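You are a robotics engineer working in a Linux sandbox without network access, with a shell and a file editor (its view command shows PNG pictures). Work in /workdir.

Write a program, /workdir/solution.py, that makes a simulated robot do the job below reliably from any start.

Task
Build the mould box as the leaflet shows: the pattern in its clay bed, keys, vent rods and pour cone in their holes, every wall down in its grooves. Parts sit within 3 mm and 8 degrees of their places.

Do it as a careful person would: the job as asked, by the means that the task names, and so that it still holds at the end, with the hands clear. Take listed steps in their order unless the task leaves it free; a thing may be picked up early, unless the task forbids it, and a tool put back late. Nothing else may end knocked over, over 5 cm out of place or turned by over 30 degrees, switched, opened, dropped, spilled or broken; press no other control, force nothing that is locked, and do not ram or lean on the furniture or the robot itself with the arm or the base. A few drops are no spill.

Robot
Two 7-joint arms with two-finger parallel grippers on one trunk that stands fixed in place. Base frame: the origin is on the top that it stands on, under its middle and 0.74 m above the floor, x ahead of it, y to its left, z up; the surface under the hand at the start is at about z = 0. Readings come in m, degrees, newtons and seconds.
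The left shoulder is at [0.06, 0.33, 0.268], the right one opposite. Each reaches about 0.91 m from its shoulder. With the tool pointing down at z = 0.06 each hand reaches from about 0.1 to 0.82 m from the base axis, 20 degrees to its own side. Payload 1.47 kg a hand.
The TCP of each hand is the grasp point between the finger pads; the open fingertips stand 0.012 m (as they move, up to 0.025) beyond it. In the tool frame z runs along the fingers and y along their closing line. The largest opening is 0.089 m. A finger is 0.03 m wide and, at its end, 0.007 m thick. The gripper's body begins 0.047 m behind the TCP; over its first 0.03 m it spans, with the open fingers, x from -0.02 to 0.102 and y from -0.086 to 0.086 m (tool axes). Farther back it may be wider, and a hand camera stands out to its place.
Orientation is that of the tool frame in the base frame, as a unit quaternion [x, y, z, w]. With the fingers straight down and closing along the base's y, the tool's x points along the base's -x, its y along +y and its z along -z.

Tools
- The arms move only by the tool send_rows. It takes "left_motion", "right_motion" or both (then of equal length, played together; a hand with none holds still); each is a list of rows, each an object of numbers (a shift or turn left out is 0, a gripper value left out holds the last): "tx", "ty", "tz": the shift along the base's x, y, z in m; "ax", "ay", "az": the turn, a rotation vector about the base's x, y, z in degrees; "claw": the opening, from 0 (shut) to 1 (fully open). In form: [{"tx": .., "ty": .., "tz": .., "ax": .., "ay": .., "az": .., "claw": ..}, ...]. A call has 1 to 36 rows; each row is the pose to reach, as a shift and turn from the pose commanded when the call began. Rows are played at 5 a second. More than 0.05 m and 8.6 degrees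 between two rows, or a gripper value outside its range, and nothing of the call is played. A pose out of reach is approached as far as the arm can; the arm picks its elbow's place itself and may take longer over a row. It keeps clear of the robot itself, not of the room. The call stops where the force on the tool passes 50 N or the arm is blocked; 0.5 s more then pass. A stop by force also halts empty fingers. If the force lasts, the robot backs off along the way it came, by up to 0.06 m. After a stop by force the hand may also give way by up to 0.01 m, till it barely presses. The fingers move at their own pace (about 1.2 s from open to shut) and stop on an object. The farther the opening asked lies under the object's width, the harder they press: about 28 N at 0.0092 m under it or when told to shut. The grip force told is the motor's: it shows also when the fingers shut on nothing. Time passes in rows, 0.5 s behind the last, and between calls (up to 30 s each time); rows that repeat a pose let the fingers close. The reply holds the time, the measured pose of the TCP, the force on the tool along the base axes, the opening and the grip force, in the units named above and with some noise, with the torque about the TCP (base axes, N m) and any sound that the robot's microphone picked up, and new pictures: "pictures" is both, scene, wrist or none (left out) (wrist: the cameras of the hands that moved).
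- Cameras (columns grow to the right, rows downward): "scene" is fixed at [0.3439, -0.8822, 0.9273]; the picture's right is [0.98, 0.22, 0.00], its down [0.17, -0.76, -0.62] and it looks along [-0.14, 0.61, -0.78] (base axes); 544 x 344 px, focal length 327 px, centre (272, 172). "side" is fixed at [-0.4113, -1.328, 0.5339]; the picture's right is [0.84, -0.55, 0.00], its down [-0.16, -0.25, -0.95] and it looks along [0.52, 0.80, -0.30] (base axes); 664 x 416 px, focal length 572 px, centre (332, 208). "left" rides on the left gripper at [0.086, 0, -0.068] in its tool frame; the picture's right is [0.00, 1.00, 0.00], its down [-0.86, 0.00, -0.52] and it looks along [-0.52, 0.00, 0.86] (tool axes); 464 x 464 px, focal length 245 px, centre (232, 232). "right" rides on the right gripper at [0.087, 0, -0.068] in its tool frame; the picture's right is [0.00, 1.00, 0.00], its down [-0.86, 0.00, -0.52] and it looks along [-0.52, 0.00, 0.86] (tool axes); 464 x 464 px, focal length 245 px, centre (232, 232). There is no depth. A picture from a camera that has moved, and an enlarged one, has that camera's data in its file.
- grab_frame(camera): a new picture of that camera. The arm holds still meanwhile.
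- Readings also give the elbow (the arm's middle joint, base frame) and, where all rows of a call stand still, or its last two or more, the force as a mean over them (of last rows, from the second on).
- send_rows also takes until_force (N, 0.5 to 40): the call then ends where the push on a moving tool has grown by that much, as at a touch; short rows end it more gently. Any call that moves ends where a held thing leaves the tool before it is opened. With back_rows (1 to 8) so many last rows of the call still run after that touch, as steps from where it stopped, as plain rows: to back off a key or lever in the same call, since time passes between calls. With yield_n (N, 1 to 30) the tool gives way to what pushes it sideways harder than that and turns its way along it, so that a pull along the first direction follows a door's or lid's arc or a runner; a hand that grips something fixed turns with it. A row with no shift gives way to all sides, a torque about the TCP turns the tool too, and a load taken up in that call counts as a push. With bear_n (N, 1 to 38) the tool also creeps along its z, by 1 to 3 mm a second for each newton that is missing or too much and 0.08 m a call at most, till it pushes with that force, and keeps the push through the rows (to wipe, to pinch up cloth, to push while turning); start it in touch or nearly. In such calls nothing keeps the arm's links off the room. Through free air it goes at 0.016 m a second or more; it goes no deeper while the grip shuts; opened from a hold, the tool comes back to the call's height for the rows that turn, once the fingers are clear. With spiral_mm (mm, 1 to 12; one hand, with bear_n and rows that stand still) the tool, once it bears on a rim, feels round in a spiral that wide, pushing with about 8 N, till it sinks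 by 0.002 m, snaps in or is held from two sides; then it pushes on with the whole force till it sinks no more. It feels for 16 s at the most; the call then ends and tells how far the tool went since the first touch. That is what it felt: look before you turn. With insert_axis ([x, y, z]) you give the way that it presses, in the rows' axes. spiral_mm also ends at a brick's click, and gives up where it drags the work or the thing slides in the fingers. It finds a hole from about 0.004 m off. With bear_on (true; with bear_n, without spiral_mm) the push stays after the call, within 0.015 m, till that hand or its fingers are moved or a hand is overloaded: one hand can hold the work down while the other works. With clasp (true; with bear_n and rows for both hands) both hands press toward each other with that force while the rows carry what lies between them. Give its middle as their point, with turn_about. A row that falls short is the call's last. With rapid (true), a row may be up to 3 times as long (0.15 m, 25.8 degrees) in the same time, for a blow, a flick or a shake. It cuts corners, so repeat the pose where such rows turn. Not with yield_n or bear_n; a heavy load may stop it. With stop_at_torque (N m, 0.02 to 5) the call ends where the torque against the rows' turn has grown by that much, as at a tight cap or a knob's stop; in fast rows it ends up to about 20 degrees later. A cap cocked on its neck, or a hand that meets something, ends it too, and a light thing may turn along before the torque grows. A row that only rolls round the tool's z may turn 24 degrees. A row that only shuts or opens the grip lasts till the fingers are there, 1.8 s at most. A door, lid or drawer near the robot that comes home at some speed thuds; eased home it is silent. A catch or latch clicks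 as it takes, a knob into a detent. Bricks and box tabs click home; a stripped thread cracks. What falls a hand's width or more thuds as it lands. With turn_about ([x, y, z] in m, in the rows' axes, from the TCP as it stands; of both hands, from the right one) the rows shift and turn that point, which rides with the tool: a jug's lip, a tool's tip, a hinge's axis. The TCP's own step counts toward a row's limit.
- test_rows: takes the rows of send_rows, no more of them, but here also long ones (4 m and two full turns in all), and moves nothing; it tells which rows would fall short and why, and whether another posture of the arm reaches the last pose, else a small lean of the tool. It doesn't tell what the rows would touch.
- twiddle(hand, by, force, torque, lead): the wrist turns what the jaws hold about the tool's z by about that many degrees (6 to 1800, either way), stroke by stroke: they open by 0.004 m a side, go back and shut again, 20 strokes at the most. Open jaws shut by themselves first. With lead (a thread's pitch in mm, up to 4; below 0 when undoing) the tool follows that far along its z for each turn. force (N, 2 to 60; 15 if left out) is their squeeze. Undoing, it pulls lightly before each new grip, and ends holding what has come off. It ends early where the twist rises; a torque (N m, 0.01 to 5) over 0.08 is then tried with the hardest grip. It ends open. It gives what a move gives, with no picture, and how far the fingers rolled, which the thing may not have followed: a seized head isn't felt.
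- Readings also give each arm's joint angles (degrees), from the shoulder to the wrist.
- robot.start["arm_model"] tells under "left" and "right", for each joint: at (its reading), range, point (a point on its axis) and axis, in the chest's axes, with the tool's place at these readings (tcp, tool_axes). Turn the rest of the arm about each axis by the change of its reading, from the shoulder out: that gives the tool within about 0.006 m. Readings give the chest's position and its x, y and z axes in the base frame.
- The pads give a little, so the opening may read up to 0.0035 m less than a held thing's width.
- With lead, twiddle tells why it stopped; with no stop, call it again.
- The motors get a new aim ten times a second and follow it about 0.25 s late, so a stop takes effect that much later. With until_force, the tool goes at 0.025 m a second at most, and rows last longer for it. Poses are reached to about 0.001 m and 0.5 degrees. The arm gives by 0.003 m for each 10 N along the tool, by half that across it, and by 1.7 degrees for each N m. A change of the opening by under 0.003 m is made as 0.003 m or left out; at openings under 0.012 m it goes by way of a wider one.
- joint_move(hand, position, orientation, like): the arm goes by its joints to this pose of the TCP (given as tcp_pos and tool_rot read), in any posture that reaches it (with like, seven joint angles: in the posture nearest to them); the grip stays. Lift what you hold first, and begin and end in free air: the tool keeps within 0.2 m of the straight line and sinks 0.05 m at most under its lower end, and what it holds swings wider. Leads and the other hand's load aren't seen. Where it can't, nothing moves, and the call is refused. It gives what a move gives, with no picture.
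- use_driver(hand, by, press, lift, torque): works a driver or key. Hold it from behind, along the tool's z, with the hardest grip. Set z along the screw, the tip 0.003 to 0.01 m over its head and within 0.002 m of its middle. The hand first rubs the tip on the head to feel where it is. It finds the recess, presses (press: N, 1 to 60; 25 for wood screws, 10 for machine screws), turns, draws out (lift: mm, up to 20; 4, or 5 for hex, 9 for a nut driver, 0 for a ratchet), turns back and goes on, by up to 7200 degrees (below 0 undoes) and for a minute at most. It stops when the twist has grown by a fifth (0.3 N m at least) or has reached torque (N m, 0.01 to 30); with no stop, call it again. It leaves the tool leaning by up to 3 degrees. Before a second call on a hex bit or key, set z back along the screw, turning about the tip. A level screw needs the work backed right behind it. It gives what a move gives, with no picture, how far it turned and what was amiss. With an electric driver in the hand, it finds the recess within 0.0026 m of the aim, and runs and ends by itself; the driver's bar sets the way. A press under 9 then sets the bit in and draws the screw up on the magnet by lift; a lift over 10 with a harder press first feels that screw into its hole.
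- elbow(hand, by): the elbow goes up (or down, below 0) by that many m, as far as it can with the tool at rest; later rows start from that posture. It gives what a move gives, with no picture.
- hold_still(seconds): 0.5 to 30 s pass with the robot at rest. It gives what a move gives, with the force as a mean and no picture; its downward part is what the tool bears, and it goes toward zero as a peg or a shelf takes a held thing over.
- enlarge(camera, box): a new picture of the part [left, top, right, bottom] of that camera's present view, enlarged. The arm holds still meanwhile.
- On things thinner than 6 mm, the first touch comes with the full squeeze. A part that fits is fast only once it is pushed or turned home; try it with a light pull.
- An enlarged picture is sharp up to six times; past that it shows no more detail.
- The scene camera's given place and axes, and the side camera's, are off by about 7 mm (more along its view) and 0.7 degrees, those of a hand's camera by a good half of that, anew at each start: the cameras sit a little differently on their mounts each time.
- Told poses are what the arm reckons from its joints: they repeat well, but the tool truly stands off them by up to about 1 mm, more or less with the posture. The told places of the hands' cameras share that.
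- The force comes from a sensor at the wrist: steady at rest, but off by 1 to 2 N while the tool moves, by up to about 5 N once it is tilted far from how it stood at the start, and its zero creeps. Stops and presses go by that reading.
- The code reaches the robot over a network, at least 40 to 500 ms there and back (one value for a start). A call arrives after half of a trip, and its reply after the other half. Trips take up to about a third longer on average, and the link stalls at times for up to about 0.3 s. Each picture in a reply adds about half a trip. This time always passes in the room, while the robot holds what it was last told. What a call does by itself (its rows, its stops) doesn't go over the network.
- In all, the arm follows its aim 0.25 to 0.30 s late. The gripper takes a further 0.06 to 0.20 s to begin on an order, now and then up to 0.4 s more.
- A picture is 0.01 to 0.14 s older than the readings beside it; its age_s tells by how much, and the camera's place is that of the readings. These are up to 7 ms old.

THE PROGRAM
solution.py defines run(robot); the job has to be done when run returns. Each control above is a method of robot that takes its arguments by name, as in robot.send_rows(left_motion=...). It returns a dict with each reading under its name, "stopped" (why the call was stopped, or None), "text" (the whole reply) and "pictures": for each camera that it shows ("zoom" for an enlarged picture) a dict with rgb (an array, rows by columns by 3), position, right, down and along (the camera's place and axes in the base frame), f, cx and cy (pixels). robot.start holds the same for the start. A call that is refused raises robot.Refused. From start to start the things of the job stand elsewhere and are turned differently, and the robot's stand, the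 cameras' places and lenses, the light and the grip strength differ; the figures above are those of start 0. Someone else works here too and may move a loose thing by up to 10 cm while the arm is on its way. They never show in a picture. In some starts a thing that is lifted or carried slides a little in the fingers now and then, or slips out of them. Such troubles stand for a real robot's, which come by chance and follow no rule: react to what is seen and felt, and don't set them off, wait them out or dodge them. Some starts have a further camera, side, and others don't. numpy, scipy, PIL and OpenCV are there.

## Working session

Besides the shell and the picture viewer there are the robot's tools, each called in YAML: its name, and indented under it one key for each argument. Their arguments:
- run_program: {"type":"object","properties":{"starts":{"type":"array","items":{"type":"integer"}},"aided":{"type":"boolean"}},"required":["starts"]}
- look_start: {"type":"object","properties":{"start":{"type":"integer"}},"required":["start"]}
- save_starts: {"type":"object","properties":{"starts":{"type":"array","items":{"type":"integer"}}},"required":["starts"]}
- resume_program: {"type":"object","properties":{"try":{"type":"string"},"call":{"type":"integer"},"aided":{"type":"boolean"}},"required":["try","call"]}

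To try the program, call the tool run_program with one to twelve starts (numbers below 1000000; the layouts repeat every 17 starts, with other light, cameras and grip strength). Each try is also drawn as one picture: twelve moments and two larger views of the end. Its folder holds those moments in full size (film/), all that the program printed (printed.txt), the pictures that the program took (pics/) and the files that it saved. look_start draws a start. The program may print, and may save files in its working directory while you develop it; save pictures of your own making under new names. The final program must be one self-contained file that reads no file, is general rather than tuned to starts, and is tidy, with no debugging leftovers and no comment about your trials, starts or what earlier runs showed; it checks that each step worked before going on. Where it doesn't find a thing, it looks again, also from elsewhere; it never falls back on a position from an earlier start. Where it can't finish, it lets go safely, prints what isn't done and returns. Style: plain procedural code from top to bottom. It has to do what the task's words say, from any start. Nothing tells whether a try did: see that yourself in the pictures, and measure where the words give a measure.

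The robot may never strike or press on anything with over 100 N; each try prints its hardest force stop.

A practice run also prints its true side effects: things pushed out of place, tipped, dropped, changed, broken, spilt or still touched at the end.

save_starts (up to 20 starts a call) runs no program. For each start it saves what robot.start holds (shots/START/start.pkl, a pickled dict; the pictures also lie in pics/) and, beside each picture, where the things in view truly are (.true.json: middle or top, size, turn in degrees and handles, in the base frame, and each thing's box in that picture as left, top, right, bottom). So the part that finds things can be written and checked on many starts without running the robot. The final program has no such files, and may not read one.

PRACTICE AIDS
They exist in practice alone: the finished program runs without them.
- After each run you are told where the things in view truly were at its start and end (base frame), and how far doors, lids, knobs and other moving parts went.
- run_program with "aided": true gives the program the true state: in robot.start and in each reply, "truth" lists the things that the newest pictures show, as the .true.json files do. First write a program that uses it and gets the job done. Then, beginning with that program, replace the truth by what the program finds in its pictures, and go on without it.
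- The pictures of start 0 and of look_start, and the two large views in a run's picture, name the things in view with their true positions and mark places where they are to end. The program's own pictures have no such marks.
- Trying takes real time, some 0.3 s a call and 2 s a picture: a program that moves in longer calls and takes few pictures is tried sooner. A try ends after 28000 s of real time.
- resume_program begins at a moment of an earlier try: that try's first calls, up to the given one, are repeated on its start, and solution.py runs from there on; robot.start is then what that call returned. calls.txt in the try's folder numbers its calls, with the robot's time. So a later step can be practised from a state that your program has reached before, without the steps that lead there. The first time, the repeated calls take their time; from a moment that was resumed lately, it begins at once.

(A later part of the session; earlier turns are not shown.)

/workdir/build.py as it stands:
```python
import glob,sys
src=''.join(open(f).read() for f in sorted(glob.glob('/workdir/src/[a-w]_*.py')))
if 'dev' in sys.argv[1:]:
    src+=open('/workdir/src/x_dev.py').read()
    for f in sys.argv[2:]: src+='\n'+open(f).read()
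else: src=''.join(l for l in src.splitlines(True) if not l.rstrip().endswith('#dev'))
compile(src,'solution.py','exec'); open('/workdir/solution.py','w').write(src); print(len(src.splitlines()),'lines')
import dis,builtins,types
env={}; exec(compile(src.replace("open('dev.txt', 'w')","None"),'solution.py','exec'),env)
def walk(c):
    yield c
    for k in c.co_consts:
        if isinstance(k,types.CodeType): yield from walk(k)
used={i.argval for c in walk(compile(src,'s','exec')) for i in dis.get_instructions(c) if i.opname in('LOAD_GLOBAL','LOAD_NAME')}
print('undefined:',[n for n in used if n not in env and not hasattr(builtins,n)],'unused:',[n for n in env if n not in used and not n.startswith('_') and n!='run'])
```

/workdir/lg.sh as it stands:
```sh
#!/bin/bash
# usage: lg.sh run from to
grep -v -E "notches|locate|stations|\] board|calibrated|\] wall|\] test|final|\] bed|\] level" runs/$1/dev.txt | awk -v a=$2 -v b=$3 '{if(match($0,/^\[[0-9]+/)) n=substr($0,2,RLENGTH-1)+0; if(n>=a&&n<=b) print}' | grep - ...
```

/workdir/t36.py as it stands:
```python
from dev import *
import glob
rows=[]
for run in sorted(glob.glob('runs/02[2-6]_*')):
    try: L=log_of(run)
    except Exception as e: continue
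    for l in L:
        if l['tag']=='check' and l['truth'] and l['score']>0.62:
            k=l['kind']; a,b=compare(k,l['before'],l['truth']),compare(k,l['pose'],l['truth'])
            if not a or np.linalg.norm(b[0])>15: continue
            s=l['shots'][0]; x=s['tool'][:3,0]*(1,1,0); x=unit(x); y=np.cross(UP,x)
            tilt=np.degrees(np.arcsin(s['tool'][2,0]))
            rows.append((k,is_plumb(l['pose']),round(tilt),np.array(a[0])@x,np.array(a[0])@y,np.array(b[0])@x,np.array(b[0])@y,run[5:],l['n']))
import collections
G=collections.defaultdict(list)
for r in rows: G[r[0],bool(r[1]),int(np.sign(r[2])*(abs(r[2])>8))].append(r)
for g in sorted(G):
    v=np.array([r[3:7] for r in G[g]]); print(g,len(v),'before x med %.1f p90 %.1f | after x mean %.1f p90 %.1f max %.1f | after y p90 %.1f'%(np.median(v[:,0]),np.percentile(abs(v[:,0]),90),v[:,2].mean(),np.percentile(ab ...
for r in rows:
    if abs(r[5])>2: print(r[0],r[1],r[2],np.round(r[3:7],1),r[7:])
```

run_program:
  starts: [132,121,122,124,119,130]
  aided: true

```text
start 132: the program ran to its end; ended at 1061 s after 614 calls; force stops 0; side effects: none; picture: runs/027_start132/film.png
truly, at the start (base frame, m): moulding board middle [0.244, -0.148, 0.026], turned -89.0 degrees; small bottle pattern middle [0.382, -0.43, 0.028], turned -164.0 degrees; mould key middle [0.106, -0.194, 0.015], turned 120.0 degrees; mould key middle [0.371, -0.167, 0.015], turned -8.0 degrees; mould key middle [0.412, -0.281, 0.015], turned 64.0 degrees; mould key middle [0.138, -0.5, 0.015], turned -23.0 degrees; vent rod middle [0.255, -0.338, 0.036], turned -92.0 degrees; vent rod middle [0.254, -0.383, 0.036], turned -92.0 degrees; pour cone middle [0.038, -0.438, 0.029], turned 113.0 degrees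; corner post middle [0.411, 0.018, 0.044], turned 170.0 degrees; corner post middle [0.018, 0.088, 0.044], turned 127.0 degrees; corner post middle [0.307, 0.244, 0.044], turned 53.0 degrees; corner post middle [0.523, 0.259, 0.044], turned -131.0 degrees; short box wall middle [0.209, 0.109, 0.042], turned -94.0 degrees; short box wall middle [0.247, 0.106, 0.042], turned -94.0 degrees; long box wall middle [0.285, 0.103, 0.042], turned -94.0 degrees
truly, at the end (base frame, m): moulding board middle [0.244, -0.148, 0.026], turned -89.0 degrees; small bottle pattern middle [0.244, -0.147, 0.051], turned 1.0 degrees; mould key middle [0.209, -0.189, 0.055], turned 91.0 degrees; mould key middle [0.281, -0.187, 0.055], turned -37.0 degrees; mould key middle [0.283, -0.107, 0.055], turned 20.0 degrees; mould key middle [0.203, -0.11, 0.055], turned 38.0 degrees; vent rod middle [0.26, -0.073, 0.068], turned -46.0 degrees; vent rod middle [0.224, -0.074, 0.068], turned -44.0 degrees; pour cone middle [0.246, -0.222, 0.069], turned 174.0 degrees; corner post middle [0.308, -0.246, 0.054], turned 91.0 degrees; corner post middle [0.304, -0.046, 0.054], turned -179.0 degrees; corner post middle [0.179, -0.049, 0.054], turned -89.0 degrees; corner post middle [0.185, -0.249, 0.054], turned 1.0 degrees; short box wall middle [0.247, -0.247, 0.06], turned -179.0 degrees; short box wall middle [0.242, -0.048, 0.06], turned 1.0 degrees; long box wall middle [0.306, -0.146, 0.06], turned -89.0 degrees
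The mould box is built.
calls 614 t 1061 cpu 71 {'study cone': 1, 'doubt': 1}

start 121: the program ran to its end; ended at 1336 s after 843 calls; force stops 0; side effects: none; picture: runs/027_start121/film.png
truly, at the start (base frame, m): moulding board middle [0.228, -0.142, 0.026], turned -3.0 degrees; small bottle pattern middle [0.341, -0.459, 0.028], turned -166.0 degrees; mould key middle [0.297, -0.587, 0.015], turned -93.0 degrees; mould key middle [0.257, -0.31, 0.015], turned 176.0 degrees; mould key middle [0.43, -0.187, 0.015], turned -180.0 degrees; mould key middle [0.346, -0.319, 0.015], turned 71.0 degrees; vent rod middle [0.212, -0.387, 0.036], turned -78.0 degrees; vent rod middle [0.222, -0.431, 0.036], turned -78.0 degrees; pour cone middle [0.038, -0.436, 0.029], turned -87.0 degrees; corner post middle [0.087, 0.056, 0.044], turned -134.0 degrees; corner post middle [0.397, -0.134, 0.044], turned -98.0 degrees; corner post middle [0.407, 0.016, 0.044], turned -50.0 degrees; corner post middle [0.421, 0.244, 0.044], turned 5.0 degrees; short box wall middle [0.203, 0.142, 0.042], turned -111.0 degrees; short box wall middle [0.239, 0.128, 0.042], turned -111.0 degrees; long box wall middle [0.274, 0.115, 0.042], turned -111.0 degrees
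truly, at the end (base frame, m): moulding board middle [0.228, -0.142, 0.026], turned -3.0 degrees; small bottle pattern middle [0.227, -0.142, 0.051], turned 86.0 degrees; mould key middle [0.186, -0.179, 0.055], turned 39.0 degrees; mould key middle [0.266, -0.181, 0.055], turned -143.0 degrees; mould key middle [0.191, -0.1, 0.055], turned 44.0 degrees; mould key middle [0.271, -0.108, 0.055], turned 158.0 degrees; vent rod middle [0.153, -0.155, 0.068], turned -36.0 degrees; vent rod middle [0.155, -0.119, 0.068], turned -66.0 degrees; pour cone middle [0.302, -0.146, 0.069], turned 59.0 degrees; corner post middle [0.132, -0.074, 0.054], turned -93.0 degrees; corner post middle [0.332, -0.086, 0.054], turned 177.0 degrees; corner post middle [0.325, -0.21, 0.054], turned 87.0 degrees; corner post middle [0.124, -0.198, 0.054], turned -3.0 degrees; short box wall middle [0.128, -0.136, 0.06], turned -94.0 degrees; short box wall middle [0.328, -0.148, 0.06], turned -93.0 degrees; long box wall middle [0.223, -0.204, 0.06], turned 177.0 degrees
key: the fingers missed the key; looking again
The mould box is built.
calls 843 t 1336 cpu 99 {'trouble': 1, 'study key': 2, 'down': 3, 'doubt': 1}

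start 122: the program ran to its end; ended at 1172 s after 727 calls; force stops 0; side effects: none; picture: runs/027_start122/film.png
truly, at the start (base frame, m): moulding board middle [0.337, -0.176, 0.026], turned -88.0 degrees; small bottle pattern middle [0.433, -0.383, 0.028], turned -171.0 degrees; mould key middle [0.203, -0.293, 0.015], turned 95.0 degrees; mould key middle [0.484, -0.154, 0.015], turned -25.0 degrees; mould key middle [0.133, -0.4, 0.015], turned -53.0 degrees; mould key middle [0.431, -0.523, 0.015], turned -83.0 degrees; vent rod middle [0.346, -0.36, 0.036], turned -90.0 degrees; vent rod middle [0.346, -0.405, 0.036], turned -90.0 degrees; pour cone middle [0.512, -0.361, 0.029], turned 115.0 degrees; corner post middle [0.513, -0.104, 0.044], turned -58.0 degrees; corner post middle [0.127, -0.122, 0.044], turned 88.0 degrees; corner post middle [0.462, 0.227, 0.044], turned 175.0 degrees; corner post middle [0.52, -0.026, 0.044], turned 102.0 degrees; short box wall middle [0.205, 0.114, 0.042], turned -115.0 degrees; short box wall middle [0.24, 0.098, 0.042], turned -115.0 degrees; long box wall middle [0.274, 0.082, 0.042], turned -115.0 degrees
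truly, at the end (base frame, m): moulding board middle [0.337, -0.176, 0.026], turned -88.0 degrees; small bottle pattern middle [0.337, -0.174, 0.051], turned 1.0 degrees; mould key middle [0.302, -0.217, 0.055], turned 142.0 degrees; mould key middle [0.374, -0.215, 0.055], turned -113.0 degrees; mould key middle [0.375, -0.134, 0.055], turned -96.0 degrees; mould key middle [0.296, -0.137, 0.055], turned -53.0 degrees; vent rod middle [0.316, -0.102, 0.068], turned -70.0 degrees; vent rod middle [0.352, -0.101, 0.068], turned -104.0 degrees; pour cone middle [0.339, -0.249, 0.069], turned 163.0 degrees; corner post middle [0.272, -0.077, 0.054], turned -89.0 degrees; corner post middle [0.277, -0.278, 0.054], turned 2.0 degrees; corner post middle [0.396, -0.074, 0.054], turned -178.0 degrees; corner post middle [0.402, -0.273, 0.054], turned 92.0 degrees; short box wall middle [0.34, -0.275, 0.06], turned -178.0 degrees; short box wall middle [0.335, -0.076, 0.06], turned 1.0 degrees; long box wall middle [0.399, -0.174, 0.06], turned -88.0 degrees
long wall: the left arm fell short; looking again
The mould box is built.
calls 727 t 1172 cpu 89 {'down': 2, 'trouble': 1}

start 124: the program ran to its end; ended at 874 s after 539 calls; force stops 0; side effects: none; picture: runs/027_start124/film.png
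truly, at the start (base frame, m): moulding board middle [0.334, 0.12, 0.026], turned 75.0 degrees; small bottle pattern middle [0.314, -0.17, 0.028], turned -156.0 degrees; mould key middle [0.488, -0.009, 0.015], turned -4.0 degrees; mould key middle [0.118, 0.032, 0.015], turned -136.0 degrees; mould key middle [0.385, -0.07, 0.015], turned -122.0 degrees; mould key middle [0.463, -0.071, 0.015], turned 50.0 degrees; vent rod middle [0.212, -0.123, 0.036], turned -126.0 degrees; pour cone middle [0.187, -0.314, 0.029], turned 88.0 degrees; corner post middle [0.589, 0.357, 0.044], turned -37.0 degrees; corner post middle [0.4, 0.395, 0.044], turned 21.0 degrees; corner post middle [0.471, 0.446, 0.044], turned 170.0 degrees; corner post middle [0.412, 0.328, 0.044], turned -95.0 degrees; short box wall middle [0.229, 0.381, 0.042], turned -73.0 degrees; short box wall middle [0.265, 0.392, 0.042], turned -73.0 degrees; long box wall middle [0.302, 0.404, 0.042], turned -73.0 degrees; long box wall middle [0.338, 0.415, 0.042], turned -73.0 degrees
truly, at the end (base frame, m): moulding board middle [0.334, 0.12, 0.026], turned 75.0 degrees; small bottle pattern middle [0.333, 0.119, 0.051], turned -14.0 degrees; mould key middle [0.308, 0.167, 0.055], turned 41.0 degrees; mould key middle [0.285, 0.091, 0.055], turned -76.0 degrees; mould key middle [0.379, 0.149, 0.055], turned -92.0 degrees; mould key middle [0.362, 0.071, 0.055], turned 80.0 degrees; vent rod middle [0.332, 0.043, 0.068], turned -176.0 degrees; vent rod middle [0.297, 0.052, 0.068], turned -60.0 degrees; pour cone middle [0.352, 0.192, 0.069], turned 73.0 degrees; corner post middle [0.247, 0.039, 0.054], turned -15.0 degrees; corner post middle [0.368, 0.007, 0.054], turned 75.0 degrees; corner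 post middle [0.42, 0.2, 0.054], turned 165.0 degrees; corner post middle [0.299, 0.233, 0.054], turned -105.0 degrees; short box wall middle [0.36, 0.216, 0.06], turned 165.0 degrees; short box wall middle [0.309, 0.023, 0.06], turned -15.0 degrees; long box wall middle [0.273, 0.135, 0.06], turned -105.0 degrees
The mould box is built.
calls 539 t 874 cpu 63 {'nudge': 1}

start 119: the program ran to its end; ended at 946 s after 596 calls; force stops 0; side effects: none; picture: runs/027_start119/film.png
truly, at the start (base frame, m): moulding board middle [0.277, -0.216, 0.026], turned -41.0 degrees; small bottle pattern middle [0.39, -0.444, 0.028], turned -174.0 degrees; mould key middle [0.451, -0.451, 0.015], turned -174.0 degrees; mould key middle [0.395, -0.602, 0.015], turned -19.0 degrees; mould key middle [0.02, -0.433, 0.015], turned -48.0 degrees; mould key middle [0.167, -0.527, 0.015], turned 87.0 degrees; vent rod middle [0.296, -0.41, 0.036], turned -90.0 degrees; vent rod middle [0.296, -0.455, 0.036], turned -90.0 degrees; pour cone middle [0.131, -0.439, 0.029], turned 47.0 degrees; corner post middle [0.37, 0.265, 0.044], turned 113.0 degrees; corner post middle [0.397, 0.171, 0.044], turned -152.0 degrees; corner post middle [0.461, 0.138, 0.044], turned 91.0 degrees; corner post middle [0.387, 0.077, 0.044], turned 9.0 degrees; short box wall middle [0.113, 0.085, 0.042], turned -113.0 degrees; short box wall middle [0.148, 0.07, 0.042], turned -113.0 degrees; long box wall middle [0.183, 0.055, 0.042], turned -113.0 degrees
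truly, at the end (base frame, m): moulding board middle [0.277, -0.216, 0.026], turned -41.0 degrees; small bottle pattern middle [0.276, -0.215, 0.051], turned -130.0 degrees; mould key middle [0.331, -0.214, 0.055], turned -169.0 degrees; mould key middle [0.273, -0.16, 0.055], turned 76.0 degrees; mould key middle [0.221, -0.221, 0.055], turned 106.0 degrees; mould key middle [0.284, -0.269, 0.055], turned -164.0 degrees; vent rod middle [0.232, -0.154, 0.068], turned -56.0 degrees; vent rod middle [0.209, -0.181, 0.068], turned 19.0 degrees; pour cone middle [0.333, -0.264, 0.069], turned 126.0 degrees; corner post middle [0.161, -0.199, 0.054], turned -41.0 degrees; corner post middle [0.241, -0.104, 0.054], turned -131.0 degrees; corner post middle [0.393, -0.233, 0.054], turned 139.0 degrees; corner post middle [0.313, -0.328, 0.054], turned 50.0 degrees; short box wall middle [0.353, -0.28, 0.06], turned -130.0 degrees; short box wall middle [0.202, -0.151, 0.06], turned -131.0 degrees; long box wall middle [0.237, -0.263, 0.06], turned 139.0 degrees
The mould box is built.
calls 596 t 946 cpu 66 {'study key': 1, 'nudge': 1}

start 130: the program ran to its end; ended at 1041 s after 551 calls; force stops 0; side effects: none; picture: runs/027_start130/film.png
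truly, at the start (base frame, m): moulding board middle [0.276, 0.11, 0.026], turned 3.0 degrees; small bottle pattern middle [0.468, -0.185, 0.028], turned -155.0 degrees; mould key middle [0.197, -0.176, 0.015], turned -144.0 degrees; mould key middle [0.137, -0.207, 0.015], turned 160.0 degrees; mould key middle [0.156, -0.132, 0.015], turned 130.0 degrees; mould key middle [0.191, -0.23, 0.015], turned 23.0 degrees; vent rod middle [0.357, -0.175, 0.036], turned -85.0 degrees; vent rod middle [0.362, -0.22, 0.036], turned -85.0 degrees; pour cone middle [0.39, -0.074, 0.029], turned 178.0 degrees; corner post middle [0.516, 0.024, 0.044], turned 152.0 degrees; corner post middle [0.462, 0.394, 0.044], turned -57.0 degrees; corner post middle [0.543, 0.343, 0.044], turned -6.0 degrees; corner post middle [0.57, 0.401, 0.044], turned -79.0 degrees; short box wall middle [0.266, 0.314, 0.042], turned -86.0 degrees; short box wall middle [0.304, 0.317, 0.042], turned -86.0 degrees; long box wall middle [0.342, 0.319, 0.042], turned -86.0 degrees
truly, at the end (base frame, m): moulding board middle [0.276, 0.11, 0.026], turned 3.0 degrees; small bottle pattern middle [0.275, 0.11, 0.051], turned -87.0 degrees; mould key middle [0.315, 0.148, 0.055], turned -156.0 degrees; mould key middle [0.239, 0.068, 0.055], turned -167.0 degrees; mould key middle [0.318, 0.076, 0.055], turned 118.0 degrees; mould key middle [0.235, 0.148, 0.055], turned -109.0 degrees; vent rod middle [0.201, 0.124, 0.068], turned -141.0 degrees; vent rod middle [0.203, 0.088, 0.068], turned -81.0 degrees; pour cone middle [0.351, 0.113, 0.069], turned -180.0 degrees; corner post middle [0.373, 0.177, 0.054], turned -178.0 degrees; corner post middle [0.38, 0.053, 0.054], turned 93.0 degrees; corner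 post middle [0.173, 0.167, 0.054], turned -87.0 degrees; corner post middle [0.18, 0.043, 0.054], turned 3.0 degrees; short box wall middle [0.176, 0.105, 0.06], turned -87.0 degrees; short box wall middle [0.376, 0.114, 0.06], turned -87.0 degrees; long box wall middle [0.273, 0.172, 0.06], turned 3.0 degrees
The mould box is built.
calls 551 t 1040 cpu 66 {'nudge': 2}
```

```bash
cd /workdir && sed -i "s#glob.glob('runs/02\[2-6\]_\*')#glob.glob(sys.argv[1])#" t36.py && python3 t36.py 'runs/027_*'; grep -h "\] check" runs/027_*/dev.txt | grep -o "q [0-9.]*" | sort | uniq -c | head -20
```

```text
('cone', True, -1) 4 before x med -0.0 p90 0.9 | after x mean -0.5 p90 1.0 max 1.0 | after y p90 0.5
('cone', True, 0) 2 before x med 0.1 p90 0.3 | after x mean -0.5 p90 0.6 max 0.7 | after y p90 0.4
('key', False, -1) 1 before x med 0.1 p90 0.1 | after x mean -0.4 p90 0.4 max 0.4 | after y p90 0.2
('key', False, 0) 1 before x med -0.1 p90 0.1 | after x mean -1.0 p90 1.0 max 1.0 | after y p90 0.3
('key', True, -1) 8 before x med 0.2 p90 0.8 | after x mean -0.2 p90 0.7 max 1.2 | after y p90 0.3
('key', True, 0) 17 before x med -0.1 p90 0.7 | after x mean 0.1 p90 0.6 max 0.9 | after y p90 0.6
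('key', True, 1) 1 before x med 0.7 p90 0.7 | after x mean 0.3 p90 0.3 max 0.3 | after y p90 0.4
('long wall', True, 0) 7 before x med -0.2 p90 0.9 | after x mean 0.1 p90 1.4 max 2.6 | after y p90 0.6
('pattern', False, 0) 6 before x med 0.0 p90 0.9 | after x mean -0.2 p90 0.9 max 1.2 | after y p90 0.3
('post', True, -1) 2 before x med -0.3 p90 0.5 | after x mean -0.8 p90 1.2 max 1.3 | after y p90 0.5
('post', True, 0) 39 before x med -0.1 p90 0.8 | after x mean -0.1 p90 0.8 max 1.4 | after y p90 0.6
('post', True, 1) 3 before x med 0.5 p90 0.8 | after x mean 0.6 p90 0.8 max 0.9 | after y p90 0.5
('rod', True, -1) 3 before x med 0.1 p90 0.1 | after x mean -0.2 p90 0.6 max 0.7 | after y p90 0.4
('rod', True, 0) 9 before x med -0.4 p90 0.9 | after x mean -0.3 p90 0.6 max 0.7 | after y p90 0.5
('short wall', True, -1) 1 before x med -0.6 p90 0.6 | after x mean 0.1 p90 0.1 max 0.1 | after y p90 0.4
('short wall', True, 0) 11 before x med 0.1 p90 0.6 | after x mean -0.3 p90 1.0 max 1.3 | after y p90 0.6
long wall True 0 [-0.2  0.2  2.6 -0.2] ('027_start121', 790)
      1 q 0.74
      1 q 0.75
      1 q 0.76
      6 q 0.79
      6 q 0.80
      2 q 0.81
      1 q 0.82
      1 q 0.83
      3 q 0.85
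      1 q 0.86
      1 q 0.87
      4 q 0.88
      5 q 0.89
      5 q 0.90
      9 q 0.91
      8 q 0.92
      6 q 0.93
      2 q 0.94
      3 q 0.95
      6 q 0.96
```

```bash
cd /workdir && grep -n -B14 "trouble" runs/027_start121/dev.txt | cut -c1-210;  grep -n -B10 "trouble" runs/027_start122/dev.txt | cut -c1-210; grep -B8 doubt runs/027_start132/dev.txt runs/027_start121/dev.txt -h| cut -c1-200
```

```text
34-[133 t215] put pattern short -0.0 [0.1, -0.3, 8.2] [0.3, 0.2, 0.4] [0.1, 0.8, -0.3] 
35-[136 t218] inspect pattern [-0.1, 0.1, -0.4] [0.0, 0.1, -0.0] q 0.99 true-est [0.5, -0.1, -0.1] tilt 90
36-[138 t218] plan key right cost 3.5 [0.2, 6.12, 0.04, -6.12, -20.0] -> [0.25, 36.07, 0.08, 5.63, -20.0]  w 15+12 cpu 31
37-[143 t229] check [-0.7, -0.7, 0.0] [0.0, 0.0, 0.0] q 0.96 true-est [0.5, -0.3, 0.5] tilt 0
38-[146 t234] reached {'thin': False, 'met': False, 'height': 0.0001}
39-[147 t236] gripped 0.0148 27.9 [-0.3, -0.1, 0.2] [-0.1, 0.0, 0.0]
40-[153 t245] held [-0.2, 0.1, 0.0] [-0.0, 0.1, 0.0] q 0.95 true-est [0.8, 0.7, 0.4] tilt 0
41-[153 t245] board [-0.1, -0.3, 0.0] [0.0, 0.0, -0.0] q 0.95
42-[155 t249] put key short 0.1 [0.3, -0.3, 0.1] [0.1, -0.1, -0.1] [-0.2, 0.3, -0.4] 
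43-[158 t253] inspect key [0.0, -0.1, -0.9] [-0.0, -0.0, 0.0] q 1.00 true-est [0.7, -0.3, 1.4] tilt 0
44-[160 t253] plan key right cost 1.1 [0.4, 21.23, 0.04, -81.23, -0.0] -> [0.3, 46.57, 0.08, 40.08, 0.0]  w 15+12 cpu 32
45-[165 t264] check [-0.2, -0.2, 0.0] [0.0, 0.0, 0.0] q 0.96 true-est [0.1, -0.6, 0.5] tilt 0
46-[168 t268] reached {'thin': False, 'met': False, 'height': -0.0004}
47-[169 t270] gripped 0.0 22.4 [0.0, -0.2, -0.5] [0.0, 0.3, 0.1]
48:[170 t272] trouble {'text': 'key: the fingers missed the key'}
189-[526 t835] board [0.7, 0.1, 0.0] [0.0, 0.0, -0.2] q 0.99
190-[529 t847] level {'met': True, 'height': -0.0004, 'force': [-0.3, -0.9, 1.2]}
191-[533 t858] put long wall short 0.2 [0.2, 0.2, 0.2] [0.1, 0.1, -0.4] [-0.4, -1.4, 1.2] 
192-[536 t861] inspect long wall [-0.4, -0.0, -0.4] [0.0, -0.2, -0.2] q 0.94 true-est [-0.7, 259.2, -17.6] tilt 0
193-[542 t870] plan long wall left cost 1.4 [0.33, -49.24, 0.08, -65.43, -0.0] -> [0.61, -56.05, 0.1, -32.37, 0.0]  w 6+12 cpu 56
194-[547 t880] check [0.8, 0.3, 0.0] [0.0, 0.0, 0.1] q 0.98 true-est [-0.8, -0.1, 0.0] tilt 0
195-[550 t886] reached {'met': False, 'height': 0.0004}
196-[551 t888] gripped 0.0061 19.5 [0.5, 0.4, 0.4] [0.1, 0.1, -0.1]
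197-[557 t895] held [0.1, -0.1, -1.5] [0.0, 0.3, 0.1] q 0.68 true-est [-0.2, -0.1, 1.3] tilt 0
198-[557 t895] board [-0.3, -0.1, 0.0] [0.0, 0.0, 0.3] q 0.94
199:[560 t908] trouble {'text': 'long wall: the left arm fell short'}
[533 t915] check [0.2, 0.7, 0.0] [0.0, 0.0, 0.1] q 1.00 true-est [0.2, 0.1, 0.0] tilt 0
[536 t921] reached {'met': False, 'height': -0.0002}
[537 t923] gripped 0.0059 20.3 [-0.0, -0.1, 0.0] [-0.1, 0.1, -0.1]
[543 t929] held [-0.4, 0.0, 1.2] [-0.1, -0.4, -0.2] q 0.72 true-est [-0.1, 0.1, -0.4] tilt 0
[543 t929] board [0.1, -0.6, 0.0] [0.0, 0.0, -0.3] q 0.97
[546 t941] level {'met': True, 'height': 0.0002, 'force': [0.1, 0.1, -0.3]}
[550 t952] put long wall short 0.5 [0.0, 0.4, 0.5] [0.0, 0.1, 0.1] [0.2, -0.1, 0.3] 
[553 t955] inspect long wall [-0.2, -0.0, 3.1] [0.0, -0.1, 0.1] q 0.86 true-est [0.3, 0.9, -3.1] tilt 0
[568 t974] doubt {'filled': True}
--
[790 t1252] check [1.3, 2.5, -0.0] [0.0, 0.0, -0.0] q 0.98 true-est [-1.1, -2.4, 0.0] tilt 0
[793 t1257] reached {'met': False, 'height': -0.0004}
[794 t1259] gripped 0.0061 27.2 [-0.0, -0.0, -0.3] [0.1, 0.2, -0.0]
[800 t1266] held [-0.4, 0.1, -0.1] [0.0, 0.0, 0.0] q 0.65 true-est [-1.9, 0.5, 0.4] tilt 0
[800 t1266] board [0.6, -0.5, 0.0] [0.0, 0.0, -0.4] q 1.00
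[803 t1278] level {'met': True, 'height': -0.0004, 'force': [0.1, -0.1, 1.1]}
[807 t1288] put long wall short 0.4 [0.9, -0.3, 0.4] [-0.3, -0.1, 0.2] [2.6, 0.4, -0.1] 
[810 t1292] inspect long wall [-0.1, -0.2, 10.4] [0.1, 0.0, 0.1] q 0.84 true-est [-1.9, 0.2, -10.4] tilt 0
[825 t1311] doubt {'filled': True}
```

```bash
cd /workdir && sed -n 556,575p runs/027_start122/calls.txt | cut -c1-260; ./lg.sh 027_start122 556 730 | head -40; cat t29.py
```

```text
556 895.6 s grab_frame
557 896.0 s enlarge
558 901.8 s send_rows
559 902.8 s send_rows
560 908.5 s send_rows
561 911.7 s test_rows
562 912.9 s send_rows
563 915.9 s joint_move
564 919.8 s send_rows
565 920.1 s grab_frame
566 920.5 s enlarge
567 926.1 s send_rows
568 931.0 s send_rows
569 932.6 s send_rows
570 934.2 s send_rows
571 935.7 s send_rows
572 936.8 s send_rows
573 937.8 s send_rows
574 940.5 s joint_move
575 942.7 s joint_move
[557 t895] held [0.1,-0.1,-1.5] [0,0.3,0.1] q 0.68 true-est [-0.2,-0.1,1.3] tilt 0
[560 t908] trouble {'long wall: the left arm fell short'}
[566 t920] held [0.1,0.1,0.2] [-0.1,0.3,0] q 0.68 true-est [-0.1,-0.3,1.5] tilt 1
[568 t931] down {'long wall',-0.0014}
[676 t1069] inspect cone [0.1,-0,2.5] [-0,-0,-0] q 0.74 true-est [0.1,0.7,-2.5] tilt 0
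[676 t1069] survey 1 filled 15
[682 t1088] plan long wall right cost 2.1 [0.46,62.4,0.08,2.96,-0] -> [0.37,24.74,0.1,66.89,-0]  w 6+12
[688 t1102] check [-0.3,0.1,0] [0,0,-0.1] q 0.99 true-est [0.6,0.2,0] tilt 0
[691 t1107] reached {'met': False,'height': -0.0006}
[692 t1109] gripped 0.0061 19.1 [0.1,-0,-0.5] [0.2,-0.1,-0.3]
[698 t1115] held [0,0.1,-0.1] [-0.1,-0.2,-0.1] q 0.75 true-est [-0.1,0.5,-0.1] tilt 0
[705 t1139] put long wall short 0.4 [-0.1,0.1,0.4] [0.1,0.1,-0.1] [0.2,-0.7,1.1] 
[708 t1142] inspect long wall [-0,-0.1,-0.3] [0,-0,0] q 0.89 true-est [-0.5,0.2,0.3] tilt 0
[723 t1159] inspect cone [0,-0.1,2.5] [0,-0.1,0] q 0.85 true-est [0.3,0.6,-2.5] tilt 0
from dev import *
import sys
np.set_printoptions(linewidth=200,suppress=True,precision=3)
L=log_of(sys.argv[1]); a,b=map(int,sys.argv[2:4]); h=sys.argv[4]
for l in L:
    if a<=l['n']<=b and l['tag'] not in('notches','test','inspect'):
        job=dict(now=l['now']); print(l['n'],l['tag'],around_base(h,measured(job,h)),l['now'][h+'_joint angles'],l['now'][h+'_ft_force'],l['now'][h+'_gripper_width'])
```

```bash
cd /workdir && python3 build.py && awk 'length>120{print FILENAME":"FNR": "length": "$0}' src/[a-h]_*.py | grep -v "#dev" | cut -c1-200; python3 -m pyflakes solution.py 2>&1 | head; python3 -m pycodestyle --max-line-length=120 solution.py 2>&1 | head -3
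```

```text
1914 lines
undefined: [] unused: []
src/c_motion.py:125: 123:     """Places round the arm's base: those from where the hand is up to a height that clears all, and those down to goal."""
src/c_motion.py:133: 125:     for furthest, height in [(0.7, CRUISE), (0.5, CRUISE), (0.6, 0.26), (0.45, 0.26), (0.5, 0.3), (0.45, 0.34), (0.4, 0.38)]:
src/e_fit.py:120: 122:     hits = [np.minimum(2 * match["weights"], 1) * (np.abs(misfit(match, pose)) < 3 * match["noise"]) for match in matches]
src/f_find.py:21: 121:     return cv2.warpPerspective(np.float32(image), warp, GRID.shape[1::-1], flags=cv2.WARP_INVERSE_MAP | cv2.INTER_LINEAR)
src/f_find.py:49: 123:     colours = [sample(np.dstack(log_colour(shot)[:2]), project(shot, top))[sample(shot["free"], project(shot, top)) > 0.99]
src/f_find.py:103: 121:     foot_line = [((0, 0.012), (-0.21, 0.21), 0.7), ((0.012, 0.08), (-0.21, 0.21), 0.3), ((-0.012, 0), (-0.21, 0.21), -1)]
src/f_find.py:279: 126:                 shown = np.mean([sample(shot["free"], project(shot, apply(pose, PARTS[kind]["shape"][0]))) for shot in views])
src/g_plan.py:172: 125:         across = np.diff(contacts(local[(local[:, 2] < fingertip(width) - 0.002) & (np.abs(local[:, 0]) < 0.01)]), axis=0)[0]
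src/g_plan.py:219: 125:              + sum(min(strain(job, hand, tool_pose((*spot, 0.05), heading(spot - SHOULDER[hand][:2]))), 3) for hand in HANDS)
src/g_plan.py:243: 123:             poses, depth = (lying_at(kind, spot), LAID_FROM) if is_plumb(moved["pose"]) else (standing_at(kind, spot), 0.0)
src/g_plan.py:274: 128:     cost = np.inf if gap > 0.45 * put["depth"] else crowding(obstacles, shifted(put["tool"], UP * gap), [put["width"], opening])
src/g_plan.py:275: 124:     put.update(cost=put["cost"] + cost + 100 * gap, opening=opening, over=shifted(put["tool"], UP * (put["depth"] + HOVER)))
src/g_plan.py:300: 121:     """The cheapest way to take a part to one of these targets, or None. Only the cheapest way is looked into further."""
src/g_plan.py:309: 123:         way = min(ways, key=lambda way: way["cost"] + sum(ends[0]["cost"] for ends in (way["picks"], way["puts"]) if ends))
src/h_job.py:11: 122:     job = dict(robot=robot, now={}, mount={hand: np.eye(4) for hand in HANDS}, cast={hand: np.zeros(2) for hand in HANDS},
src/h_job.py:93: 124:     pose, score = max(fits, key=lambda fit: fit[1] + 0.1 * (fit is fits[0]) * (job["board"] is not None), default=(None, 0))
src/h_job.py:170: 121:             job["things"].append(dict(kind=place["kind"], pose=shifted(plumb, pose[:3, 3] - plumb[:3, 3]), studied=True))
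src/h_job.py:251: 121:     pose, score = max((fit_part([shot], kind, shifted(thing["pose"], along * slide), level_spread(0.006, turning), 0.006)
src/h_job.py:281: 123:     for thing in sorted(things, key=lambda thing: np.linalg.norm((middle(kind, thing["pose"]) - job["board"][:3, 3])[:2])):
src/h_job.py:311: 121:     return load is not None and opening_of(job, load["hand"]) > min(load["width"], PARTS[load["kind"]]["width"]) - 0.0035
src/h_job.py:345: 128: NUDGES = [(0, 0, 0), (0, 1.2, 0), (0, -1.2, 0), (0, 0, 0.8), (0, 0, -0.8), (1.5, 0, 0), (-1.5, 0, 0), (0, 2.4, 0), (0, -2.4, 0)]
src/h_job.py:354: 122:     """The pose of a held part that may have slid down or swung about the pivot between the pads; and how well it fits."""
src/h_job.py:539: 123:             target = choose_put(job, job["load"]["origin"] + free_spots(job, thing) + free_spots(job, thing, roughly=True))
python3.13: No module named pyflakes
python3.13: No module named pycodestyle
```

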